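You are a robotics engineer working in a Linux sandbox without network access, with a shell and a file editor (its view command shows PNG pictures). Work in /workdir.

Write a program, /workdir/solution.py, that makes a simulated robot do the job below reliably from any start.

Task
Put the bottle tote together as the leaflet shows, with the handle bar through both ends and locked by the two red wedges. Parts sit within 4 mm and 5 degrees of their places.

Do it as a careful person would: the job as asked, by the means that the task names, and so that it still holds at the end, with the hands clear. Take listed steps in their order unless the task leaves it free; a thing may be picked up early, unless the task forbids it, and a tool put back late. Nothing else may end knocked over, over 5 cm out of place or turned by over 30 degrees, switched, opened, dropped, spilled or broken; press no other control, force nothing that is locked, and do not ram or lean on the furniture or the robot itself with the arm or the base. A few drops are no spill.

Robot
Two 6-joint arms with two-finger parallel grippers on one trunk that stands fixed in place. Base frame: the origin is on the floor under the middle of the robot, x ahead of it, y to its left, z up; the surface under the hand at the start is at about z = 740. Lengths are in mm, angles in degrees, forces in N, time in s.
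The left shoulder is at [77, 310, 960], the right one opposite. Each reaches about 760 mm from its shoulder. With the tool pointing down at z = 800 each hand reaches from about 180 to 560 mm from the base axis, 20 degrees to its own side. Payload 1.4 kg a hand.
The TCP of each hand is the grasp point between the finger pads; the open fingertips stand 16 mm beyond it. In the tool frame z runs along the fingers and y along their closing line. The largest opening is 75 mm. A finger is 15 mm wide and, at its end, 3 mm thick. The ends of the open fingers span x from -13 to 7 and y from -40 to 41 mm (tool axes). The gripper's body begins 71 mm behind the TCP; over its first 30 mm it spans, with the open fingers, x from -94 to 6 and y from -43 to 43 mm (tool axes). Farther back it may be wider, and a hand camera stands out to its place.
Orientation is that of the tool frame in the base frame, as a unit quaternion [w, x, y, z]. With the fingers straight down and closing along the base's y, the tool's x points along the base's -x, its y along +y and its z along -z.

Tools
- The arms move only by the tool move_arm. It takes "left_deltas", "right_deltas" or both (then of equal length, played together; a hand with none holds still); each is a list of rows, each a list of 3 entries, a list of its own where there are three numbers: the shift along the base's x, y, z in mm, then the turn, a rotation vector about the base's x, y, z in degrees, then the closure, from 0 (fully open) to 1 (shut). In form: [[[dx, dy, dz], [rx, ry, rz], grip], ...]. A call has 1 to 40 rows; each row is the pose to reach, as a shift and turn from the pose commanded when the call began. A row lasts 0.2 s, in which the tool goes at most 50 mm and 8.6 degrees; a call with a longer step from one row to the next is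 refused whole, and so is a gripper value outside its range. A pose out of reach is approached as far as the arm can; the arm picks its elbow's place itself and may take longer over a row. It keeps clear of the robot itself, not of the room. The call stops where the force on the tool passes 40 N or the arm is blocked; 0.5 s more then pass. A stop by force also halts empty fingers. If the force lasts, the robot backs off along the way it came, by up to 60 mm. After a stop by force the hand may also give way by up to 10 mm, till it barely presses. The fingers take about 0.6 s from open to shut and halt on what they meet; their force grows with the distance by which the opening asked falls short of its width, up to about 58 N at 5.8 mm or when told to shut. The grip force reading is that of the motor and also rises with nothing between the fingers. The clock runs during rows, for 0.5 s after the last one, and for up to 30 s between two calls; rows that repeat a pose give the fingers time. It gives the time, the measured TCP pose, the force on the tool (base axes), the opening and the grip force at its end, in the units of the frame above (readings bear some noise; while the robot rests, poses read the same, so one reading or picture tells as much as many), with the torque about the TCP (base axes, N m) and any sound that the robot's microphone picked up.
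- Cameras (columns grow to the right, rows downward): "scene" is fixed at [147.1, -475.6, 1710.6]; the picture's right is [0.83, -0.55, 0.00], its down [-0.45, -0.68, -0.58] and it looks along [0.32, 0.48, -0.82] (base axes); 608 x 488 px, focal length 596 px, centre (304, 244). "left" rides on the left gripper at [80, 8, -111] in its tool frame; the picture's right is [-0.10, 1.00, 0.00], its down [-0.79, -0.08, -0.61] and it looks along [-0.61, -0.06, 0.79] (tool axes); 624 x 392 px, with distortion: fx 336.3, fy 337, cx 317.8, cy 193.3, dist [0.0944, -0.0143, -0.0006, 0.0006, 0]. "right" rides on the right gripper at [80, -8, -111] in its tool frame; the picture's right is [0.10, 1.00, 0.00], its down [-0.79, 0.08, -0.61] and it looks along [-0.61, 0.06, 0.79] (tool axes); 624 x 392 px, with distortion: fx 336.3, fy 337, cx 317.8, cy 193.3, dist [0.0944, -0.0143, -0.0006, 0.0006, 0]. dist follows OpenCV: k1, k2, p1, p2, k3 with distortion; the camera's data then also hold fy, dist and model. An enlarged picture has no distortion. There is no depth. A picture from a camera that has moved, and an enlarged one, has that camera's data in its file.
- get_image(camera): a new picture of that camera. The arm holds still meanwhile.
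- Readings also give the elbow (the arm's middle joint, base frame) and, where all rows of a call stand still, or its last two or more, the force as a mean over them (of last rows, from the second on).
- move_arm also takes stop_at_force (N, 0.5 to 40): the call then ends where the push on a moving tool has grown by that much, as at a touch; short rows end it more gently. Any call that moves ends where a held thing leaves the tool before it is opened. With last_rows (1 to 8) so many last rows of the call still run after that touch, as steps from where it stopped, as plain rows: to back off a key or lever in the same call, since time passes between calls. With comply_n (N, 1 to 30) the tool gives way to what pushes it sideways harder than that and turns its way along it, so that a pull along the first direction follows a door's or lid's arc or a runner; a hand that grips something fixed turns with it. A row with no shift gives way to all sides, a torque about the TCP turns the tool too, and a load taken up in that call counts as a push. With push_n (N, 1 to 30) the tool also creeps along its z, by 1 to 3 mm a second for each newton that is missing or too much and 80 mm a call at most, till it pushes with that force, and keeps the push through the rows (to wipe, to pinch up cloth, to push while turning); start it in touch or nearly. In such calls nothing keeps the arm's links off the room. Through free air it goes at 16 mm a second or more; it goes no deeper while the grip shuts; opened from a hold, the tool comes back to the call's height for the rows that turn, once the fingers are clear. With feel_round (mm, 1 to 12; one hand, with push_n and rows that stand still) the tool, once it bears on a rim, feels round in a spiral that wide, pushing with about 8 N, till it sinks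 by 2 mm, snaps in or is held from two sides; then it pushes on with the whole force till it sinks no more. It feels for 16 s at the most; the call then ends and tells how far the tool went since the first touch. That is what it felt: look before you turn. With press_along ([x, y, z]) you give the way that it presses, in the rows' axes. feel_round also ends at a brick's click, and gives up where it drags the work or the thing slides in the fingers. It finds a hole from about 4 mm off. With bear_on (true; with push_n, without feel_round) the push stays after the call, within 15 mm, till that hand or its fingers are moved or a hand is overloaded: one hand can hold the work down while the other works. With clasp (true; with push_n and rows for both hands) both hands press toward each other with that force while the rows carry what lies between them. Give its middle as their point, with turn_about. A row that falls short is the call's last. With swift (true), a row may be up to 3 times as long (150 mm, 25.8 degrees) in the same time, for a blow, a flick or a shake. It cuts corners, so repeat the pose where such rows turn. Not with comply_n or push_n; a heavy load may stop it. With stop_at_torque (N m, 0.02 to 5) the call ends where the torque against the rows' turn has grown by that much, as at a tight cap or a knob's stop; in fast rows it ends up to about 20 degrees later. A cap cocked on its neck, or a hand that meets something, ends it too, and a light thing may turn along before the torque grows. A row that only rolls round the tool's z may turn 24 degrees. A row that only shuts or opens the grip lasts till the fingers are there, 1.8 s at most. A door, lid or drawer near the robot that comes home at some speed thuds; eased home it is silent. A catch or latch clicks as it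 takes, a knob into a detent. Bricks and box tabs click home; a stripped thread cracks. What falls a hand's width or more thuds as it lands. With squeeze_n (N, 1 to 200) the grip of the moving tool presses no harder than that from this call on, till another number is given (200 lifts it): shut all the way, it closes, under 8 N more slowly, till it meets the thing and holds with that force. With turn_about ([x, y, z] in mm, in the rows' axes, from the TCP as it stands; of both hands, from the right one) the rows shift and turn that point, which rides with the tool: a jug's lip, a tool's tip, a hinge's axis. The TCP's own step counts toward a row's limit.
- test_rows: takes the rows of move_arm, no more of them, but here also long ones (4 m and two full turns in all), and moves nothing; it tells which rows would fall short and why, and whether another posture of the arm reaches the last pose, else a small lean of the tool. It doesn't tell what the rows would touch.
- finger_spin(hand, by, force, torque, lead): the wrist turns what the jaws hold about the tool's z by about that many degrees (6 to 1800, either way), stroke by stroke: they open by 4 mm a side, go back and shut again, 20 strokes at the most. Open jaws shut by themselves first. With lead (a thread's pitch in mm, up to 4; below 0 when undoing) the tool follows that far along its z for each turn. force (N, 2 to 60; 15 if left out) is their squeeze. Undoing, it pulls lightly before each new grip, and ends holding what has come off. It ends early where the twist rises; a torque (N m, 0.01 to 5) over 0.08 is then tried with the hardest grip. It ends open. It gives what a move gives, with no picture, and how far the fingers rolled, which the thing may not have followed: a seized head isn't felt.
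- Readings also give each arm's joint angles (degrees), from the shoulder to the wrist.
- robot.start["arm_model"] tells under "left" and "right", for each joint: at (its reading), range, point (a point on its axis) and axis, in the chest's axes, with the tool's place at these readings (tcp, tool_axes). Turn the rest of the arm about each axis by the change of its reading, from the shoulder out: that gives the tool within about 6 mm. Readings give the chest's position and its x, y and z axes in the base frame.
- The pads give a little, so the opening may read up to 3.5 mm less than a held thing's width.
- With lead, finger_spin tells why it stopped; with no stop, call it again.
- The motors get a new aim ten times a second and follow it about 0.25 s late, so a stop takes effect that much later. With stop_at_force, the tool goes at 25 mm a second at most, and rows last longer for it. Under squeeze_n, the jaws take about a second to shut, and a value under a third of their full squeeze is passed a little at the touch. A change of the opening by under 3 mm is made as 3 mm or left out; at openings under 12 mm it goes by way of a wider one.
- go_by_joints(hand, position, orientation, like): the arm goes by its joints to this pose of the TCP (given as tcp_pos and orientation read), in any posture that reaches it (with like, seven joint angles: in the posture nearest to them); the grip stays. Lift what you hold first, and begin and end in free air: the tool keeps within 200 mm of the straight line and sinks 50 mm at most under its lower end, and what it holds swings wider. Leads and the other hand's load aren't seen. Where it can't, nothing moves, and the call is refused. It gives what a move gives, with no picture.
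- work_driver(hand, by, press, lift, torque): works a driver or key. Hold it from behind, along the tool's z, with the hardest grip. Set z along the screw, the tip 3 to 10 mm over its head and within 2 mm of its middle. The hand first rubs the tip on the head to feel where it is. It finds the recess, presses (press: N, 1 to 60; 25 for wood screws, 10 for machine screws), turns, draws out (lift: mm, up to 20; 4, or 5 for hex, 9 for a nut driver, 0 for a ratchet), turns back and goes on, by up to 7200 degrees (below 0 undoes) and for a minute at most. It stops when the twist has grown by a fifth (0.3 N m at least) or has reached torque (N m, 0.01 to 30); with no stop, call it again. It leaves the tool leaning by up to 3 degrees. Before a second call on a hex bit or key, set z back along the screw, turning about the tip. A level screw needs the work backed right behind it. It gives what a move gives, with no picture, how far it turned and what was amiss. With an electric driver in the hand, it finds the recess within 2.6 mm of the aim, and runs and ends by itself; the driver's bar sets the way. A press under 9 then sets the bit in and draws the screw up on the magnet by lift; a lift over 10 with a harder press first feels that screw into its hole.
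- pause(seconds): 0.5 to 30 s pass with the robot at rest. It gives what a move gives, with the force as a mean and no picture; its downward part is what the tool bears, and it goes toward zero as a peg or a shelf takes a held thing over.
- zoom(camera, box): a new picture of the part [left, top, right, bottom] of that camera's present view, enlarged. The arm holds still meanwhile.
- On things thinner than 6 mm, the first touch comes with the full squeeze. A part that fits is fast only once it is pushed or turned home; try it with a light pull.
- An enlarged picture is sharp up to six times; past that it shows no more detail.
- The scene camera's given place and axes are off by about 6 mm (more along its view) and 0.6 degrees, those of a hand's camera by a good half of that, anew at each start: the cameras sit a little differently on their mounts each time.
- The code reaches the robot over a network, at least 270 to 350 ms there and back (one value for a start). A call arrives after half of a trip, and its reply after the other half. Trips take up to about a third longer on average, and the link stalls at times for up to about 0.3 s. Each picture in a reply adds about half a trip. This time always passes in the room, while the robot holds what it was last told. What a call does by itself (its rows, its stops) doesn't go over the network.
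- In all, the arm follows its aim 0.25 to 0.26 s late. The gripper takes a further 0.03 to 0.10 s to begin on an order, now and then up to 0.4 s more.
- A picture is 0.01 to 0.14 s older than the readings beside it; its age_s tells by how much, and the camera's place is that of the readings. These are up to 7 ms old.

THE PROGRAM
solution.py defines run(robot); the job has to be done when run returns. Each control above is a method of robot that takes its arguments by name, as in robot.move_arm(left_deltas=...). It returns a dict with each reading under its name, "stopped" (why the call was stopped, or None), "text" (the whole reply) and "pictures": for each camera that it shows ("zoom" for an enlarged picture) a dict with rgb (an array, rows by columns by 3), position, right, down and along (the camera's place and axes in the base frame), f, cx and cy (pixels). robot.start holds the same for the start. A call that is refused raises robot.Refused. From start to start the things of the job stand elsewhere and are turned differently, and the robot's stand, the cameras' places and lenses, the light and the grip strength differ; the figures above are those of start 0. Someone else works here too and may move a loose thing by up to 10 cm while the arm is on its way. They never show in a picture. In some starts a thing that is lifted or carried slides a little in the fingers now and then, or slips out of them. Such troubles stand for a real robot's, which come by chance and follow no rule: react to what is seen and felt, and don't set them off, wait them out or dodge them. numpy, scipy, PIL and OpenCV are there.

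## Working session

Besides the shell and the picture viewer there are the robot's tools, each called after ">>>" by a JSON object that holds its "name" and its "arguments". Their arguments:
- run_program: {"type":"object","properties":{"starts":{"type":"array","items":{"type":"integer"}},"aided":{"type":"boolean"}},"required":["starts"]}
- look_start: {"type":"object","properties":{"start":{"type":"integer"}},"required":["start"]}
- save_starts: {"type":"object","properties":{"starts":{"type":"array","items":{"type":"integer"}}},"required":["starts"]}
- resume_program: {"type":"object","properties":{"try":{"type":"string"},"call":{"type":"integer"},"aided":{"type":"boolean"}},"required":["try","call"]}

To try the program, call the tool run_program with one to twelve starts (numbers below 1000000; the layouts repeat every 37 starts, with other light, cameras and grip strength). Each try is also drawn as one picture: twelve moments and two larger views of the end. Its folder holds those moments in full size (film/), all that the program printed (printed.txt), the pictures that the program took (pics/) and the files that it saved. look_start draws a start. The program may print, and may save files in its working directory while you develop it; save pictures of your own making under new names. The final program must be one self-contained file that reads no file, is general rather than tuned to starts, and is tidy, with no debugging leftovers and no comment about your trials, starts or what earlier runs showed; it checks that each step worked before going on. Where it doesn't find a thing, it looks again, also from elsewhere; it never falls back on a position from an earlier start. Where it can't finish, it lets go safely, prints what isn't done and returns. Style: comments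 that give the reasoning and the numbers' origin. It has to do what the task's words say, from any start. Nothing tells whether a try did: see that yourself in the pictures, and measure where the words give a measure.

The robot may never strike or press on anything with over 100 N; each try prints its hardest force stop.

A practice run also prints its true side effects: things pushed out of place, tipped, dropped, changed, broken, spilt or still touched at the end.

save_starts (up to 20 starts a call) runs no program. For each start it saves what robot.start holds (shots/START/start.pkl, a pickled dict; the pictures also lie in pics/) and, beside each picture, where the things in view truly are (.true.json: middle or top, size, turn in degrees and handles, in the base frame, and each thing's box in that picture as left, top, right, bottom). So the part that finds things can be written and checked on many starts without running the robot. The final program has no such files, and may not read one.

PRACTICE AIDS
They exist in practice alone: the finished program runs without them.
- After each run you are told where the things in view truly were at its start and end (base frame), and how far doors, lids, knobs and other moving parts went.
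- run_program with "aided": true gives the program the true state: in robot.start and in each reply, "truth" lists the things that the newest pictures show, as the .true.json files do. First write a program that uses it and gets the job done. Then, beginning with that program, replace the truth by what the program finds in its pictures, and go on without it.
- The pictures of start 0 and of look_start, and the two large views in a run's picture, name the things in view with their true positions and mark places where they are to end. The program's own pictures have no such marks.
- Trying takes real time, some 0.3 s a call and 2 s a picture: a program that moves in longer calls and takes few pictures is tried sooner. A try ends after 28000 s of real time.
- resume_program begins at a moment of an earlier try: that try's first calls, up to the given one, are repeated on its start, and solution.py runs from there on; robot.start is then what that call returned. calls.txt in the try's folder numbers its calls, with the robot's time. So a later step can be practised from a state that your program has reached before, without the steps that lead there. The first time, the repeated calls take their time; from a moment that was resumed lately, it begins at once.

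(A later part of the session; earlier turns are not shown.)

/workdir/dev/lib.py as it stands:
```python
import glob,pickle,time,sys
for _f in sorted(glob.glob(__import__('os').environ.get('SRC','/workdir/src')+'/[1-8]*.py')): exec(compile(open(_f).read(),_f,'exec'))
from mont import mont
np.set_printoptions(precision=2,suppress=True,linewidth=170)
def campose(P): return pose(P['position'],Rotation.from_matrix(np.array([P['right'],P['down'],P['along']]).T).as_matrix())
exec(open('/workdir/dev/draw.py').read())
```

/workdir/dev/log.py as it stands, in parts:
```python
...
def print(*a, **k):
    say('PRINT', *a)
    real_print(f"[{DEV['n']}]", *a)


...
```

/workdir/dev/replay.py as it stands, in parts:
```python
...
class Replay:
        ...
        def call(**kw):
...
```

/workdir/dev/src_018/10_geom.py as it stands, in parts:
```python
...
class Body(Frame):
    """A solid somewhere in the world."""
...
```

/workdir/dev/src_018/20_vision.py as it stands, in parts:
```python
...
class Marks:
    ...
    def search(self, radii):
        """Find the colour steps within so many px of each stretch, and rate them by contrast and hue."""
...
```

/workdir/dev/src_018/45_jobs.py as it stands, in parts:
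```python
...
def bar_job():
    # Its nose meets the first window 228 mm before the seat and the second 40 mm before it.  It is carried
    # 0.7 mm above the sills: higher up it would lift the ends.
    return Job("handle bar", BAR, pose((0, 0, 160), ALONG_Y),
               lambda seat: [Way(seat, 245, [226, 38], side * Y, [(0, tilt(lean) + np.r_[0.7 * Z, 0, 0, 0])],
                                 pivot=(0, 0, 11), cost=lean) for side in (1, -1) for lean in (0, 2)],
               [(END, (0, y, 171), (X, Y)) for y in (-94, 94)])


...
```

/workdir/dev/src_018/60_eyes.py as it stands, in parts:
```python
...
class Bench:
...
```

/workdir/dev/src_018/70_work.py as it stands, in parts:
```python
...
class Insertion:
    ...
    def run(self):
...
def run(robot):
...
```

```bash
cd /workdir && awk -F'[][ ]+' '$2>=304 && $2<=435' runs/018_start1/log.txt | sed 's/sd\[[^]]*\]//; s/handle bar//; s/  */ /g; s/^\[\([0-9]*\) [0-9]*s r *[0-9]*\]/\1/' | cut -c1-170 | head -90
```

```text
304 PUT right bar cost 6.1 act 0.0 at [115. -0. 20.] z [-0.17, -0.0, -0.98] x [-1. -0. 0.2] open 36 back 45.0
307 watcher [-181.1 -7.6 362.5]
311 look r:69/0.93 l:458/0.86 s:171/0.97 | bar 102/0.81 w0.57 [ -0.5 -249.6 198.4] yaw -89.9 up [ 0.5 18. ] ERR [ 0.5 -0.6 0.4] yaw 0.1 truetilt 18
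312 !! None clock: 787.1 | left_tcp_pos: [348.1, -82.0, 1017.7] | left_orientation: [0.274, 0.824, 0.207, 0.451] | left_force: [0.5, 0.6, -0.8] | left_torque: [0.02, -0.0
312 PRINT the right arm was stopped: out of reach
312 PASS left bar cost 5.5 act 0.0 at [-115. 0. 15.] z [0.17, 0.0, -0.98] x [ 1. -0. 0.2] open 36 back 60.0
318 look l:20/0.91 r:133/0.76 | bar 45/0.85 w0.45 [-192.4 -116.3 295. ] yaw -48.8 up [22. 51.4] ERR [0.6 0.7 3. ] yaw -0.8 truetilt 75
323 gripped 20.0 of 20.0 lag [-0. -0.3 0.2 -0. 0. -0.1]
327 PUT left bar cost 5.6 act 0.0 at [-115. -0. 15.] z [0.17, 0.0, -0.98] x [1. 0. 0.2] open 37 back 60.0
330 watcher [-248.3 61.8 299.3]
334 look l:76/0.89 r:221/0.91 s:68/1.00 | bar 136/0.85 w0.54 [ 2.6 245.3 172.2] yaw -89.8 up [-0.7 -1.6] ERR [ 0.6 0.3 -0.8] yaw 0.2 truetilt 178
334 left 245.8 astray 3.0 mates [ 0.5 93.7 103.5] [-0.1 0.3] [ 0.2 -94.3 103.6] [ 0.1 -0. ]
335 advance [231] -> left 231.1 astray 2.1
338 look l:72/0.90 r:108/0.93 s:71/1.00 | bar 105/0.92 w0.51 [ 0.9 231.1 169.4] yaw -89.8 up [ 0.2 -0.1] ERR [-0.1 0.1 -0.6] yaw 0.2 truetilt 179
338 left 231.3 astray 2.5 mates [ 0.5 93.7 103.5] [-0.1 0.3] [ 0.2 -94.2 103.6] [ 0.1 -0. ]
339 advance [229] -> left 228.6 astray 1.6
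340 advance [228 220] -> left 220.8 astray 1.2
342 distrust right 1.5
343 FOLLOWED near end [ -0.3 93. 104.3] yaw 0.3 up [-0.4 -0.6] ERR [-1.3 2. 0.3] yaw 0.3 truetilt 2
343 look l:68/0.84 r:114/0.97 s:74/0.89 | bar 112/0.95 w0.43 [ 0.1 220.9 171. ] yaw -90.3 up [-0.1 -0.1] ERR [0.1 0.9 0. ] yaw -0.3 truetilt 179
343 left 222.4 astray 0.8 mates [ -0. 92.7 104.3] [-0.2 -1.2] [ 0.1 -94.1 103.6] [ 0.1 -0. ]
344 watcher [-166.8 20.4 416.9]
345 advance [172.4] -> left 171.4 astray 0.5
348 look l:86/0.95 r:424/0.87 | bar 150/0.92 w0.58 [ 1.4 169.5 170.1] yaw -89.4 up [-0.1 -0.8] ERR [ 1.4 0.5 -1.9] yaw 0.6 truetilt 179
348 left 170.4 astray 3.3 mates [ 0.2 93.2 103.8] [-0. -0.1] [ 0. -94.3 103.6] [ 0.1 -0.1]
349 advance [120.4] -> left 121.6 astray 3.2
351 distrust right 1.5
351 look l:78/0.87 r:175/0.93 | bar 119/0.94 w0.72 [ 0.9 121.6 170.2] yaw -90.0 up [-0.1 0.1] ERR [ 0.9 0.6 -0.8] yaw -0.0 truetilt 179
351 left 122.7 astray 1.3 mates [ 0.2 93.2 103.6] [ 0.1 -0.8] [ 0. -94.2 103.6] [ 0.1 -0.1]
352 advance [72.7] -> left 75.0 astray 1.6
355 FOLLOWED near end [ -0. 92.8 104.1] yaw 0.3 up [ 0.1 -1.5] ERR [-0. 0.8 0.1] yaw 0.3 truetilt 2
355 look l:77/0.88 r:234/0.92 s:157/0.96 | bar 121/0.95 w0.59 [ 0.5 72.8 171.5] yaw -90.3 up [ 0.2 -0. ] ERR [0.5 0.8 0.5] yaw -0.3 truetilt 179
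355 left 74.4 astray 0.3 mates [ -0.1 92.8 104.1] [ 0.1 -1.6] [ 0.1 -94.1 103.6] [-0. 0.]
356 advance [43] -> left 43.4 astray 1.0
359 look l:119/0.91 r:231/0.92 s:150/0.97 | bar 127/0.93 w0.42 [ 0.6 43. 171.7] yaw -90.0 up [ 0.1 -0.4] ERR [-0.4 -0. -0.3] yaw 0.0 truetilt 179
359 left 44.4 astray 0.9 mates [ -0.1 93.1 103.8] [ 0.1 -1.3] [ 0. -94.2 103.6] [ 0.1 -0. ]
360 advance [40 32] -> left 32.3 astray 1.4
363 FOLLOWED near end [ 0.1 94.5 103.8] yaw 0.2 up [-0. -0.1] ERR [ 0.1 0.5 -0.2] yaw 0.2 truetilt 0
363 look l:148/0.95 r:218/0.91 s:151/0.98 | bar 119/0.98 w0.78 [ 0.4 31. 172.2] yaw -89.9 up [0.1 0.1] ERR [0.4 1. 0.2] yaw 0.1 truetilt 179
363 left 31.0 astray 0.6 mates [ 0.1 94.3 103.9] [-0. 0.] [ 0. -94.3 103.7] [0.1 0.1]
364 advance [0] -> left 0.8 astray 1.0
367 look l:192/0.95 r:221/0.91 s:153/0.97 | bar 105/0.95 w0.54 [ 0.2 1.7 171.5] yaw -90.0 up [-0.3 -0.3] ERR [ 0.2 0.7 -0.5] yaw 0.0 truetilt 179
367 left 2.1 astray 0.9 mates [ -0. 94.1 103.7] [ 0. -0.2] [ 0.1 -94.5 103.7] [0.1 0. ]
368 advance [-2.1] -> left -1.5 astray 1.1
371 look l:188/0.93 r:221/0.90 s:153/0.98 | bar 105/0.94 w0.57 [ -0.3 -2. 172.1] yaw -90.1 up [-0.1 0.2] ERR [-0.3 1. 0.1] yaw -0.1 truetilt 179
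371 left -1.4 astray 0.9 mates [ -0.1 94. 103.6] [-0. -0.3] [ 0.1 -94.6 103.6] [ 0.1 -0.1]
372 advance [-0.7] -> left -1.8 astray 1.2
375 look l:189/0.93 r:220/0.89 s:152/0.96 | bar 108/0.95 w0.57 [ -0.4 -2.6 172. ] yaw -90.1 up [-0.1 0.1] ERR [-0.4 0.4 0. ] yaw -0.1 truetilt 179
375 left -2.0 astray 1.0 mates [ -0.1 94. 103.6] [-0. -0.2] [ 0.1 -94.6 103.6] [ 0.1 -0.1]
376 advance [1.3] -> left -0.2 astray 0.8
379 look l:188/0.94 r:224/0.91 s:151/0.97 | bar 104/0.95 w0.57 [ -0.5 -2.1 172. ] yaw -90.1 up [-0.1 0.4] ERR [-0.5 0.9 -0. ] yaw -0.1 truetilt 179
379 left -2.1 astray 1.2 mates [ -0.3 94.5 103.6] [-0. 0.1] [ 0.1 -94.4 103.6] [0.1 0. ]
380 advance [3.5] -> left 0.7 astray 1.3
383 look l:188/0.93 r:222/0.91 s:152/0.97 | bar 107/0.95 w0.70 [ -0.2 -0.3 172.2] yaw -90.0 up [-0.1 0.2] ERR [-0.2 0.7 0.2] yaw -0.0 truetilt 179
383 left -1.9 astray 1.0 mates [ -0.3 95.2 103.6] [0. 0.8] [ 0.2 -93.6 103.5] [0.1 0.8]
384 advance [5.4] -> left 4.1 astray 1.1
386 distrust right 1.5
387 look l:185/0.93 r:221/0.91 s:147/0.97 | bar 105/0.94 w0.59 [ -0.2 6. 171.9] yaw -89.8 up [-0.1 0.2] ERR [-0.2 1. -0.1] yaw 0.2 truetilt 179
387 left 5.8 astray 0.6 mates [ -0.5 94.6 103.6] [-0. -0.] [ 0.1 -94.1 103.6] [0.1 0.1]
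388 advance [-0.4] -> left 0.5 astray 2.3
390 distrust right 1.5
391 look l:153/0.78 r:206/0.85 s:144/0.93 | bar 102/0.93 w0.46 [ -0.1 1.5 171.8] yaw -89.6 up [ 0.1 -0.1] ERR [-0.1 -0.5 -0.2] yaw 0.4 truetilt 179
391 left 2.9 astray 0.6 mates [ -0.6 94.2 103.6] [-0.1 -0.7] [ -0.1 -94.7 103.8] [ 0.1 -1.3]
392 advance [-3.3] -> left -0.9 astray 0.1
394 distrust right 1.5
395 FOLLOWED near end [ -0.2 90.4 103.4] yaw -0.1 up [ 0.1 -2.5] ERR [-0.2 -0.6 -0.6] yaw -0.1 truetilt 2
395 FOLLOWED short divider [ 0.2 0.3 52.8] yaw -0.1 up [0.2 0. ] ERR [0.2 1.3 0.8] yaw -0.1 truetilt 1
395 look l:175/0.92 r:204/0.83 s:149/0.97 | bar 109/0.93 w0.76 [ 0.6 -1.5 170.8] yaw -89.5 up [ 0.2 -0.4] ERR [ 0.6 0.5 -1.2] yaw 0.5 truetilt 179
395 left 3.8 astray 1.9 mates [ -0.2 90.3 103.5] [ 0.2 -2.4] [ -0.2 -95.6 104. ] [ 0.1 -1.9]
396 advance [-7.2] -> left -4.0 astray 1.6
399 look l:181/0.91 r:206/0.84 s:152/0.97 | bar 109/0.96 w0.45 [ 0.5 -8.6 170.9] yaw -89.9 up [ 0.2 -0.1] ERR [ 0.5 0.4 -1.1] yaw 0.1 truetilt 179
399 left -3.7 astray 1.1 mates [ -0.4 90.8 103.5] [-0. -2.3] [ -0.1 -95.7 103.9] [ 0.1 -1.9]
400 advance [-3.5] -> left -3.8 astray 1.0
403 look l:184/0.94 r:208/0.87 s:154/0.96 | bar 100/0.95 w0.58 [ 0. -8.4 171.1] yaw -90.0 up [-0. 0.1] ERR [0. 1.6 0.1] yaw -0.0 truetilt 179
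403 left -5.8 astray 0.4 mates [ -0.5 91.9 103.6] [-0. -1.6] [ 0. -94.6 103.6] [ 0.1 -0.3]
404 advance [2.4] -> left 1.4 astray 1.2
407 look l:188/0.94 r:230/0.92 s:152/0.98 | bar 104/0.96 w0.59 [ -0.6 -3.3 171.9] yaw -90.3 up [-0. 0.5] ERR [-0.6 1.7 0.9] yaw -0.3 truetilt 179
407 left -1.8 astray 1.5 mates [ -0.5 92.7 103.6] [-0.1 -1.1] [ -0. -94.1 103.6] [0.1 0. ]
408 advance [4.1] -> left 1.8 astray 1.2
411 FOLLOWED near end [ -0.5 94.4 103.6] yaw -0.1 up [-0. 0.] ERR [ 0.5 0.4 -0.4] yaw -0.1 truetilt 0
411 look l:192/0.95 r:219/0.90 s:153/0.97 | bar 106/0.95 w0.73 [ -0.5 -0.2 172.2] yaw -90.0 up [-0.1 0.3] ERR [-0.5 0.8 0.2] yaw 0.0 truetilt 179
411 left -1.1 astray 1.2 mates [ -0.6 94.4 103.6] [-0. 0.1] [ -0. -93.4 103.6] [0.1 0.7]
412 advance [5.2] -> left 2.6 astray 1.3
415 FOLLOWED near end [ -0.6 96.2 104. ] yaw -0.1 up [0. 1.2] ERR [ 0.4 0.2 -0. ] yaw -0.1 truetilt 1
415 look l:178/0.91 r:213/0.89 s:152/0.97 | bar 103/0.93 w0.37 [ 0. 1.1 171.4] yaw -89.7 up [ 0. -0.2] ERR [ 0. -0.9 -0.6] yaw 0.3 truetilt 179
415 left -2.7 astray 0.7 mates [ -0.6 96.1 103.9] [0. 1.1] [ 0.1 -92.1 103.3] [0.1 1.9]
416 advance [7.9] -> left 6.2 astray 0.4
418 distrust right 3.5
419 FOLLOWED near end [ -0.6 94.6 103.6] yaw -0.5 up [-0. -0.5] ERR [ 0.4 0.6 -0.4] yaw -0.5 truetilt 0
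419 look l:164/0.90 r:198/0.81 s:149/0.97 | bar 112/0.93 w0.58 [ -0.2 12.2 171. ] yaw -89.9 up [ 0. -0.1] ERR [ 0.8 0.2 -0. ] yaw 0.1 truetilt 179
```

```bash
cd /workdir && cat > dev/lg.sh <<'E'
#!/bin/bash
# lg.sh RUN FROM TO [width]
awk -F'[][ ]+' -v a=$2 -v b=$3 '$2>=a && $2<=b' /workdir/runs/$1/log.txt | sed 's/sd\[[^]]*\]//; s/  */ /g; s/^\[ *\([0-9]*\) *[0-9]*s r *[0-9]*\]/\1/' | cut -c1-${4:-170}
E
chmod +x dev/lg.sh; dev/lg.sh 018_start17 185 215 | tail -22; echo; grep -n "isn't where" runs/018_start11/log.txt; python3 dev/summ.py runs/018_start11 | cut -c1-400
```

```text
186 look r:101/0.92 s:29/0.88 | rail 1 29/1.00 w1.00 [ -50.7 -344.7 21.6] yaw -90.1 up [ 0.2 -0.6] ERR [-0.7 0.3 1.6] yaw -0.1 truetilt 0
191 gripped 9.5 of 10.0 lag [-0.1 -0. -0.3 0.2 0. 0.1]
192 rail PUT right rail 1 cost 4.0 act 0.0 at [15. -0. 37.] z [0.64, -0.0, -0.77] x [-0.8 0. -0.6] open 26 back 45.0
195 watcher [-220. 107.1 343.9]
199 look r:103/0.94 l:371/0.86 s:106/0.98 | rail 1 109/0.99 w0.96 [ 63.1 -2.2 131.2] yaw 90.1 up [-1.4 -0.5] ERR [ 0.1 -0.2 0.2] yaw 0.1 truetilt 1
199 left 54.3 astray 5.4 mates [ -0. 94.2 103.5] [-0. 0.] [ 0.5 -94.4 103.5] [-0. 0.1]
199 PRINT the right arm can't reach there
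199 rail PUT right rail 1 cost 8.7 act 3.0 at [14. -1. 39.] z [0.63, 0.02, -0.78] x [-0.8 0. -0.6] open 26 back 45.0
200 watcher [-219.2 106.4 346.4]
204 look r:101/0.94 l:377/0.86 s:103/0.97 | rail 1 109/0.98 w0.85 [ 63. -1.8 132.3] yaw 90.1 up [-1.5 -0.5] ERR [ 1. -0.8 0.3] yaw 0.1 truetilt 1
204 left 55.7 astray 7.6 mates [ 0.1 94.1 103.5] [-0.1 0. ] [ 0.5 -94.4 103.5] [0. 0.]
205 advance [45] -> left 43.6 astray 2.3
208 look r:109/0.96 l:178/0.92 s:108/0.99 | rail 1 95/0.99 w0.97 [ 72.3 1. 120.3] yaw 90.2 up [-4.8 0.5] ERR [ 0.3 -0. 0.3] yaw 0.2 truetilt 4
208 left 43.4 astray 3.3 mates [ -0. 94.1 103.5] [-0.1 -0. ] [ 0.5 -94.4 103.5] [-0. 0.]
209 advance [43] -> left 44.7 astray 1.2
210 advance [42 34] -> left 32.9 astray 1.7
213 look r:111/0.97 l:172/0.91 s:104/0.99 | rail 1 90/0.98 w0.85 [ 68.8 0.6 111.3] yaw 90.4 up [-4.8 -0. ] ERR [ 0.8 -0.4 0.3] yaw 0.4 truetilt 4
213 left 33.4 astray 0.7 mates [ -0.1 94. 103.5] [-0.1 -0. ] [ 0.5 -94.4 103.5] [ 0.1 -0. ]
214 advance [25] -> left 22.4 astray 0.9

159:[283   744s r 1298] PRINT the rail 2 isn't where it was
== runs/018_start11
   28 end TAKE l c2.1 | 37 end PUT l c2.1 adv4 | 
   62 end TAKE l c2.0 | 71 end PUT l c1.9 adv4 | 
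   96 long divider TAKE r c2.8 {109:spot rail 1 True 2 [-115.1 -; 110:spot rail 2 False 1 [ -25. -; 111:spot rail 2 False 2 [ -25. -; 114:spot rail 2 False 4 [ -25. -; 115:spot rail 2 True 5 [ 108.5 -} | 115 long divider PUT r c3.5 adv4 | 
   146 short divider TAKE l c1.9 | 156 short divider PUT l c2.0 {157:PRINT the part slipped out of the fingers; 161:spot short divider True 2 [1} | 
   161 short divider TAKE l c9.3 | 171 short divider PASS r c2.6 | 188 short divider PUT r c2.6 adv6 | 
   228 rail TAKE r c2.6 | 238 rail PUT r c5.6 adv16 | 
   277 rail TAKE r c1.8 {283:PRINT the rail 2 isn't where it was; 287:spot rail 2 True 2 [ 119.5 -} | 
   287 rail TAKE r c2.9 | 296 rail PUT r c1.8 adv26 | 
   359 handle bar TAKE r c8.0 | 369 handle bar PUT r c5.3 adv16 {383:distrust left 1.5; 393:distrust left 1.5; 406:distrust left 1.5} | 
   433 wedge TAKE l c2.2 | 444 wedge PUT l c1.4 adv6 | 
   477 wedge TAKE l c1.7 | 488 wedge PUT l c1.8 adv3 | 525 END 1349s real 2469 | 
```

```bash
cd /workdir && cat dev/harvest.py | head -50; cat dev/looks.py | head -40; cat dev/drops.py; cat dev/fake.py
```

```text
"""Replays a run and stores each look's views and poses, for work on the vision alone."""
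from replay import *
run_=sys.argv[1]
R=Replay(run_)
out=[]
ol=Bench.look
NAMES={id(v):k for k,v in list(globals().items()) if isinstance(v,Solid)}
def look(self,arms,around=None,sought=None):
    f=ol(self,arms,around,sought)
    t=R.log[R.k][2].get('truth')
    n=len(f.views)
    out.append(dict(k=R.k,files=R.files[R.p-n:R.p],pics=[{k:v for k,v in w.picture.items() if k!='rgb'} for w in f.views],
        cams=[(w.camera.name,w.camera.T,w.camera.tint) for w in f.views],bodies=[(b.name,NAMES[id(b.solid)],b.T,b.parent and b.parent.side) for b in f.bodies],
        screens=[b.T for b in self.robot_bodies],sought=[b.name for b in (sought or {})],seated=[b.name for b in self.seated],truth=t,trunk=self.trunk.T))
    return f
Bench.look=look
try: run(R)
except Done: pass
print(run_,len(out),R.k)
pickle.dump(out,open(run_+'/looks.pkl','wb'))
from lib import *
from PIL import Image
ROBOT=[TRUNK]+(FINGERS+[PALM]+LIMBS)*2
def load(L):
    cams={}
    screens=[Body('r',s,T) for s,T in zip(ROBOT,L['screens'])]
    views=[]; files=list(L['files'])
    for i in range(len(files)-1):
        if L['cams'][i][0]==L['cams'][i+1][0]: files[i],files[i+1]=files[i+1],files[i]
    for f,p,(n,T,tint) in zip(files,L['pics'],L['cams']):
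        if n not in cams: cams[n]=Camera(n,T); cams[n].tint=tint
        views.append(View(cams[n],dict(p,rgb=np.array(Image.open(f).convert('RGB'))),screens))
    bodies=[Body(n,globals()[s],T) for n,s,T,_ in L['bodies']]
    return cams,views,bodies
def all_looks(runs):
    for r in runs:
        for L in pickle.load(open(f'/workdir/runs/{r}/looks.pkl','rb')): yield r,L
"""Planner on randomly dropped parts: python3 dev/drops.py FROM TO [jobs]"""
from fake import *
import io, contextlib
from scipy.ndimage import maximum_filter
STANDS=[(475,0)]*11+[(525,0)]*2+[(475,50)]*3+[(525,50)]*2+[(475,100),(525,100)]
NAMES=['far end','near end','long divider','short divider','rail 2','rail 1','bar','wedge 2','wedge 1']
def dense(solid,rng):
    pts=solid.centre+(solid.size+2)*(rng.random((int(solid.size.prod()/6)+20000,3))-.5); d=solid.distance(pts)
    pts=pts[(d<0)&(d>-.6)]; return np.vstack([solid.skin,pts[:2500]])
def heightmap(bodies):
    H=np.full((760,1200),-15.)
    for b in bodies:
        if b.solid in (TABLE,): continue
        c=apply(b.T,b.solid.corners); lo=np.clip(np.floor(c.min(0)[:2]+(330,600)).astype(int),0,H.shape); hi=np.clip(np.ceil(c.max(0)[:2]+(330,600)).astype(int),0,H.shape)
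        g=np.stack(np.meshgrid(np.arange(lo[0],hi[0])-330+.5,np.arange(lo[1],hi[1])-600+.5,indexing='ij'),-1); sh=g.shape[:2]; g=g.reshape(-1,2)
        o=np.array([0,0,1e6]); out=[]
        for part in np.array_split(g,1+len(g)//20000):
            r,_,_=cast(o,np.c_[part,np.zeros(len(part))]-o,[b]); out.append((1-r)*1e6)
        H[lo[0]:hi[0],lo[1]:hi[1]]=np.maximum(H[lo[0]:hi[0],lo[1]:hi[1]],np.concatenate(out).reshape(sh))
    return H
def settle_part(solid,H,xy,rng):
    com=solid.filling.mean(0); P=dense(solid,rng)-com
    def height(R,xy):
        q=P@R.T; i=np.clip((q[:,0]+xy[0]+330).astype(int),0,759); j=np.clip((q[:,1]+xy[1]+600).astype(int),0,1199)
        return (H[i,j]-q[:,2]).max()
    R=Rotation.random(random_state=rng.integers(1<<30)).as_matrix(); h=height(R,xy)
    for k in range(2500):
        v=10**rng.uniform(-1,1.1); w=rng.normal(size=3)*v*(1,1,.3); d=rng.normal(size=2)*v*rng.integers(2)
        R2=Rotation.from_rotvec(w,degrees=True).as_matrix()@R; h2=height(R2,xy+d)
        if h2<h-.25*np.linalg.norm(d)*(k>600)-.002*abs(w[2])*solid.radius*.3: R,xy,h=R2,xy+d,h2
    return pose(np.r_[xy,h],R)@pose(-com)
def case(seed,jobs=range(9)):
    rng=np.random.default_rng(seed); x0,y0=STANDS[rng.integers(len(STANDS))]; k=list(jobs)[seed%len(jobs)]
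    r=Fake(); a=Blind(r); a.watch=False; a.stand_at(pose((-x0,-y0,-755)))
    for arm in a.arms:
        arm.errors[:9]=rng.normal(size=9)*Arm.SPREAD[:9]*[.5,.5,.5,1,1,1,.6,.2,.5]; arm.refresh()
    named={p.name:p for p in a.parts}
    for job,n in list(zip(a.jobs,NAMES))[:k]: named[n].T=job.seats[0]; job.part=named[n]
    part,job=named[NAMES[k]],a.jobs[k]
    H=heightmap([b for b in a.bodies if b is not part])
    goal=job.ways[0].at(job.ways[0].start)[:2,3] if rng.random()<.8 else np.array([330-x0,-y0])
    while True:
        xy=part.centre[:2]+rng.random()*(goal-part.centre[:2])+rng.normal(size=2)*45
        T=settle_part(part.solid,H,xy,rng)
        if apply(T,part.solid.corners)[:,2].min()<60: break
    part.T=T
    # The twin is out of the way, so that the dropped one has to be used.
    for other in a.parts:
        if other.solid is part.solid and other is not part and other not in a.seated: other.solid=copy.copy(other.solid)
    a.jobs=a.jobs[:k+1]
    return a,part,job,(x0,y0)
if __name__=='__main__':
    jobs=eval(sys.argv[3]) if len(sys.argv)>3 else range(9)
    seeds=eval(sys.argv[1]) if sys.argv[1][0]=='[' else range(int(sys.argv[1]),int(sys.argv[2]))
    for seed in seeds:
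        a,part,job,stand=case(seed,jobs); T,c=part.T,part.centre; t=time.time(); out=io.StringIO(); res='ok'
        real=a.step; count=[0]
        def step(*args):
            count[0]+=1
            if out.getvalue().count('no grasp')>=1: raise KeyError
            return real(*args)
        a.step=step
        with contextlib.redirect_stdout(out):
            try: a.assemble()
            except (Trouble,KeyError) as e: res='FAIL'
        text=out.getvalue().splitlines()
        steps=' '.join(l.split('cost')[0].replace(job.name,'').split()[0][:4]+':'+l.split('cost ')[1].split()[0] if 'cost' in l else '{'+l[:28]+'}' for l in text)
        print(seed,res,stand,part.name,c.round(),'up',T[2,:3].round(1),'t',round(time.time()-t),steps[:200],flush=True)
from lib import *
class Fake:
    class Refused(Exception): pass
    def __init__(self,s=0):
        self.start=pickle.load(open(f'/workdir/shots/{s}/start.pkl','rb')); self.st=dict(self.start); self.n=0; self.rows=0
        self.T={}
        for side in SHOULDERS:
            w,x,y,z=self.st[side+'_orientation']; self.T[side]=pose(self.st[side+'_tcp_pos'],Rotation.from_quat([x,y,z,w]).as_matrix())
        self.width={}; self.inside={}
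    def move_arm(self,**kw):
        self.n+=1
        for side in SHOULDERS:
            rows=kw.get(side+'_deltas')
            if rows:
                assert len(rows)<=40; self.rows+=len(rows)
                T=self.T[side]=moved(self.T[side],np.r_[rows[-1][0],rows[-1][1]]); x,y,z,w=Rotation.from_matrix(T[:3,:3]).as_quat()
                self.st.update({side+'_tcp_pos':T[:3,3],side+'_orientation':[w,x,y,z],side+'_opening':(min if self.inside.get(side) else max)(75*(1-rows[-1][2]),self.width.get(side,0))})
        return dict(self.st,stopped=None,text='')
Arm.GIVE=Arm.FRICTION=np.zeros(6)
class Blind(Assembly):
    def survey(self): pass
    def inspect(self): pass
    def find(self,part,views=()): part.lost=False
    def look(self,arms,around=None,part=None,spread=None,thorough=False):
        if part:
            for job in self.jobs:
                if job.solid is part.solid and part.parent is None and np.linalg.norm(self.to_seat(part,job))<25:
                    part.T=moved(part.T,self.to_seat(part,job),part.centre)
    def shown(self,*a): return True
    def close_in(self,grip,*a):
        self.robot.width[grip.arm.side]=grip.width; self.robot.inside[grip.arm.side]=grip.inside; super().close_in(grip,*a)
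    def withdraw(self,grip,*a):
        super().withdraw(grip,*a); self.robot.width[grip.arm.side]=0; self.robot.inside[grip.arm.side]=False
    def post_watcher(self,*a):
        if not self.watch: return []
        t=time.time(); r=super().post_watcher(*a); print('     watcher',r and r[0].camera.T[:3,3].round(),round(time.time()-t,1)); return r
    def plan(self,job,parts,holder=None):
        t=time.time(); p=super().plan(job,parts,holder)
        if not p: return p
        g=p[0] if len(p)==1 else p[1]; a=g.action
        print('  ',job.name,('notc' if g.inside else 'take') if not holder else 'put ' if len(p)==1 else 'pass',g.arm.side,a and a.part.name,'cost %.1f act %.1f'%(g.cost,a.cost if a else 0),'at',g.grasp[:3,3].round(),'z',g.grasp[:3,2].round(2),'x',g.grasp[:3,0].round(1),'open',round(g.opening),'t %.1f'%(time.time()-t),flush=True)
        return p
def sim(x0,y0,rails={},err=0,watch=False):
    r=Fake(); a=Blind(r); a.watch=watch; a.stand_at(pose((-x0,-y0,-755)))
    for arm in a.arms:
        arm.errors[:9]=err*RANDOM.normal(size=9)*Arm.SPREAD[:9]*[.5,.5,.5,1,1,1,.6,.2,.5]; arm.refresh()
    for p in a.parts:
        if p.name in rails: p.T=rails[p.name]@pose(-RAIL.centre)
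    t=time.time(); print(x0,y0)
    try: a.assemble()
    except Trouble as e: print('TROUBLE',e)
    print('calls',r.n,'rows',r.rows,'time',round(time.time()-t))
if __name__=='__main__':
    sim(int(sys.argv[1]),int(sys.argv[2]),watch=len(sys.argv)>3)
```

```bash
cd /workdir && cat > dev/pk.py <<'E'
import pickle, lib
def names():
    n={k:v for k,v in vars(lib).items() if isinstance(v,lib.Solid)}
    n.update({f'F{i}':s for i,s in enumerate(lib.FINGERS)}); n.update({f'L{i}':s for i,s in enumerate(lib.LIMBS)}); return n
def dump(o,f):
    ids={id(v):k for k,v in names().items()}
    p=pickle.Pickler(open(f,'wb')); p.persistent_id=lambda x: ids.get(id(x)); p.dump(o)
def load(f):
    u=pickle.Unpickler(open(f,'rb')); u.persistent_load=names().__getitem__; return u.load()
E
cat > dev/t38.py <<'E'
"""Stores the inputs of each spot call of a replay up to a call."""
from replay import *
import pk
run_,stop=sys.argv[1],int(sys.argv[2])
R=Replay('runs/'+run_,stop); os.makedirs('/tmp/spots',exist_ok=True)
o=Bench.spot
def spot(self,part,views):
    before=part.T; bodies=[Body(b.name,b.solid,b.T) for b in self.bodies]; r=o(self,part,views)
    print(R.k,part.name,r,part.centre,flush=True)
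    pk.dump(dict(views=views,bodies=bodies,solid=part.solid,before=before,after=part.T,ok=r,truth=R.log[R.k][2].get('truth'),trunk=self.trunk.T),f'/tmp/spots/{run_}_{R.k}.pk'); return r
Bench.spot=spot
try: run(R)
except Done: pass
E
export OMP_NUM_THREADS=1 SRC=/workdir/dev/src_018; (python3 dev/t38.py 018_start19 118 > /tmp/a19.txt 2>&1; python3 dev/t38.py 018_start11 115 > /tmp/a11.txt 2>&1) & (python3 dev/t38.py 018_start4 118 > /tmp/a4.txt 2>&1) & sleep 1; echo started
```

```text
started
```

```bash
cd /workdir && for f in runs/01[5678]_*/log.txt; do awk -v f=${f:5:12} '/ (TAKE|PUT|PASS) /{last=$0} /slipped/{s=1; match(last,/\] .* (TAKE|PUT|PASS) ./); what=substr(last,RSTART+2,RLENGTH-2); n=$0; sub(/s r.*/,"",n)} /spot.*True/&&s{s=0; x=$0; sub(/.*True/,"",x); gsub(/  +/," ",x); print f, n, what, substr(x,1,75)}' $f; done
```

```text
017_start1/l [203   426 rail TAKE r  3 [ -24.9 -279. 20. ] yaw -90.6 up [0.6 0. ] ERR [ 0.1 -0. -0. ] yaw 0.4 t
017_start4/l [111   265 long divider TAKE r  2 [ 30.1 -281.3 44.9] yaw -90.0 up [-4.6 -0.6] ERR [1.1 0.7 6.9] yaw 0.0 t
017_start6/l [373   788 wedge PUT l  2 [ 62.7 247.2 5.2] yaw 42.6 up [-38.8 42.1] ERR [ 0.7 0.2 -0.8] yaw 0.6 t
017_start9/l [309   697 handle bar PASS l  3 [-212.7 240. -5.4] yaw -109.9 up [ 0. -0.7] ERR [ 0.3 -1. -1.4] yaw 0.1 
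018_start11/ [157   453 short divider PUT l  2 [147.3 207.8 4.1] yaw 30.0 up [-28.7 49.6] ERR [ 0.3 -0.2 0.1] yaw 0.0 t
018_start13/ [246   578 rail TAKE r  3 [ -79.9 -319.3 20.5] yaw -89.5 up [-0.3 0.1] ERR [ 0.1 -0.3 0.5] yaw -0.
018_start15/ [ 72   229 end TAKE l  3 [-17.3 319.8 93.8] yaw 0.2 up [0. 0.1] ERR [-0.3 -0.2 -0.2] yaw 0.2 true
018_start17/ [242   610 rail PUT r  3 [-151.7 -89.6 -9.3] yaw -87.1 up [-57.2 -2.9] ERR [0.3 0.4 0.7] yaw -0.1
018_start6/l [175   494 short divider TAKE l  3 [-32.7 187.6 41. ] yaw 0.8 up [ 3.3 -0.1] ERR [-2.7 -1.4 7. ] yaw 0.8 tr
```

```bash
cd /workdir && cat > dev/t39.py <<'E'
import re,glob,sys
for f in sorted(glob.glob(sys.argv[1]+'/log.txt')):
    on=False; out=[]; 
    for l in open(f):
        if re.search(r' (TAKE|PUT|PASS) ',l):
            if out: print(f[5:-8],hand,' '.join(out)[:330])
            on='handle bar PUT' in l; out=[]; hand=l.split('PUT ')[-1][:1]; started=False
        if not on: continue
        m=re.search(r'advance \[ *(-?[\d.]+) *\] -> left (\S+)',l)
        if m and abs(float(m[1]))<10: started=True; out.append(f'>{m[1]}')
        m=re.search(r'\]  +left (\S+) astray \S+ mates \[(.*?)\] \[.*?\] \[(.*?)\]',l)
        if m and started: out.append(f'{m[1]}({(float(m[2].split()[1])+float(m[3].split()[1]))/2:.0f})')
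E
python3 dev/t39.py 'runs/01[678]_*'
```

```text
016_start0 r >0 2.3(3) >0 1.5(3) >0 1.5(3) >0 1.2(3) >0 1.1(3) >0 1.0(3) >0 1.0(3) >0 0.9(3) >0 0.9(3) >0 0.9(3) >0 0.9(3) >0 0.7(3)
016_start2 r >0 5.6(2) >0 3.5(3) >0 2.2(3) >0 1.9(3) >0 1.6(3) >0 1.4(3) >0 1.3(3) >0 1.2(3) >0 1.1(3) >0 0.3(3)
016_start2 l >0 2.3(0) >0 1.6(-0) >0 1.7(-1) >0 1.9(-1) >0 1.8(-1) >0 1.4(-1) >0 -1.4(-0) >0 -1.2(0) >0 -1.3(1) >0 -1.2(1) >0 -1.2(1) >0 -1.2(1) >0 2.8(-0) >0 2.8(-0) >0 2.8(-1) >0 2.8(-2) >0 2.8(-3) >0 2.5(-3) >0 1.4(-3) >0 1.4(-3) >0 0.2(-3)
016_start5 l >0 -0.3(-1)
017_start10 r >0 1.2(-0) >-1.2 -0.7(-0)
017_start11 r >0 2.7(3) >-2.7 0.3(3) >5.2 0.8(2) >3.3 0.6(0)
017_start3 r >0 -4.9(-0) >4.9 2.4(-1) >2.5 4.6(-0) >-2.1 -3.4(-0) >1.4 -1.5(-1) >2.9 4.4(-1) >-1.5 -0.2(-0)
017_start4 r >0 -2.6(1) >2.6 -1.9(0) >4.4 4.1(0) >0.3 4.1(0) >-3.7 -2.3(1) >-1.4 -3.2(0) >1.8 -0.8(-0)
017_start6 r >0 0.3(-0)
017_start7 r >0 -5.4(1) >5.4 0.3(-0)
018_start1 l >0 2.1(-0) >-2.1 -1.4(-0) >-0.7 -2.0(-0) >1.3 -2.1(0) >3.5 -1.9(1) >5.4 5.8(0) >-0.4 2.9(-0) >-3.3 3.8(-3) >-7.2 -3.7(-2) >-3.5 -5.8(-1) >2.4 -1.8(-1) >4.1 -1.1(0) >5.2 -2.7(2) >7.9 11.4(1) >-3.6 5.0(-2) >-8. -3.2(-2)
018_start1 l >0 >-6.3 >-2.3 >1.8 >5.8 >3.3
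018_start10 r >0 3.9(2) >-3.9 -0.5(2) >4.6 -4.1(-1) >0 -1.0(-1)
018_start11 r >0 1.6(2) >-1.6 -4.6(-0) >3. 0.5(-0)
018_start13 r >0 0.5(1) >2. 1.1(1) >0 0.7(1)
018_start15 r >0 3.2(3) >-3.2 -5.5(2) >2.3 -1.1(0) >3.3 2.5(0) >0.8 2.4(0) >-1.5 1.7(1) >-3.2 -0.9(1) >1.7 -1.4(1) >0 -1.1(1) >1.1 -0.9(1)
018_start17 r >0 -0.7(0)
018_start19 l >0 -0.3(0)
018_start2 l >0 -2.9(-1) >2.9 2.3(-0) >0.5 2.9(-0) >-2.4 -2.4(-1) >0.1 1.0(-0) >-1. -1.5(-0) >0.6 -0.7(-0)
018_start4 r >0 0.8(-0)
018_start6 r >0 0.0(-0)
018_start9 l >0 -1.6(0) >1.6 -1.2(0) >2.9 -1.2(1) >4. 5.9(0) >-1.8 6.4(-2) >-8. -1.6(-2) >-6.4 -7.5(-2) >1.1 -8.4(-0) >8. -0.7(1) >-2.3 5.7(-1) >0 0.4(-1) >1.7 0.5(-1) >1.6 0.2(-0)
```

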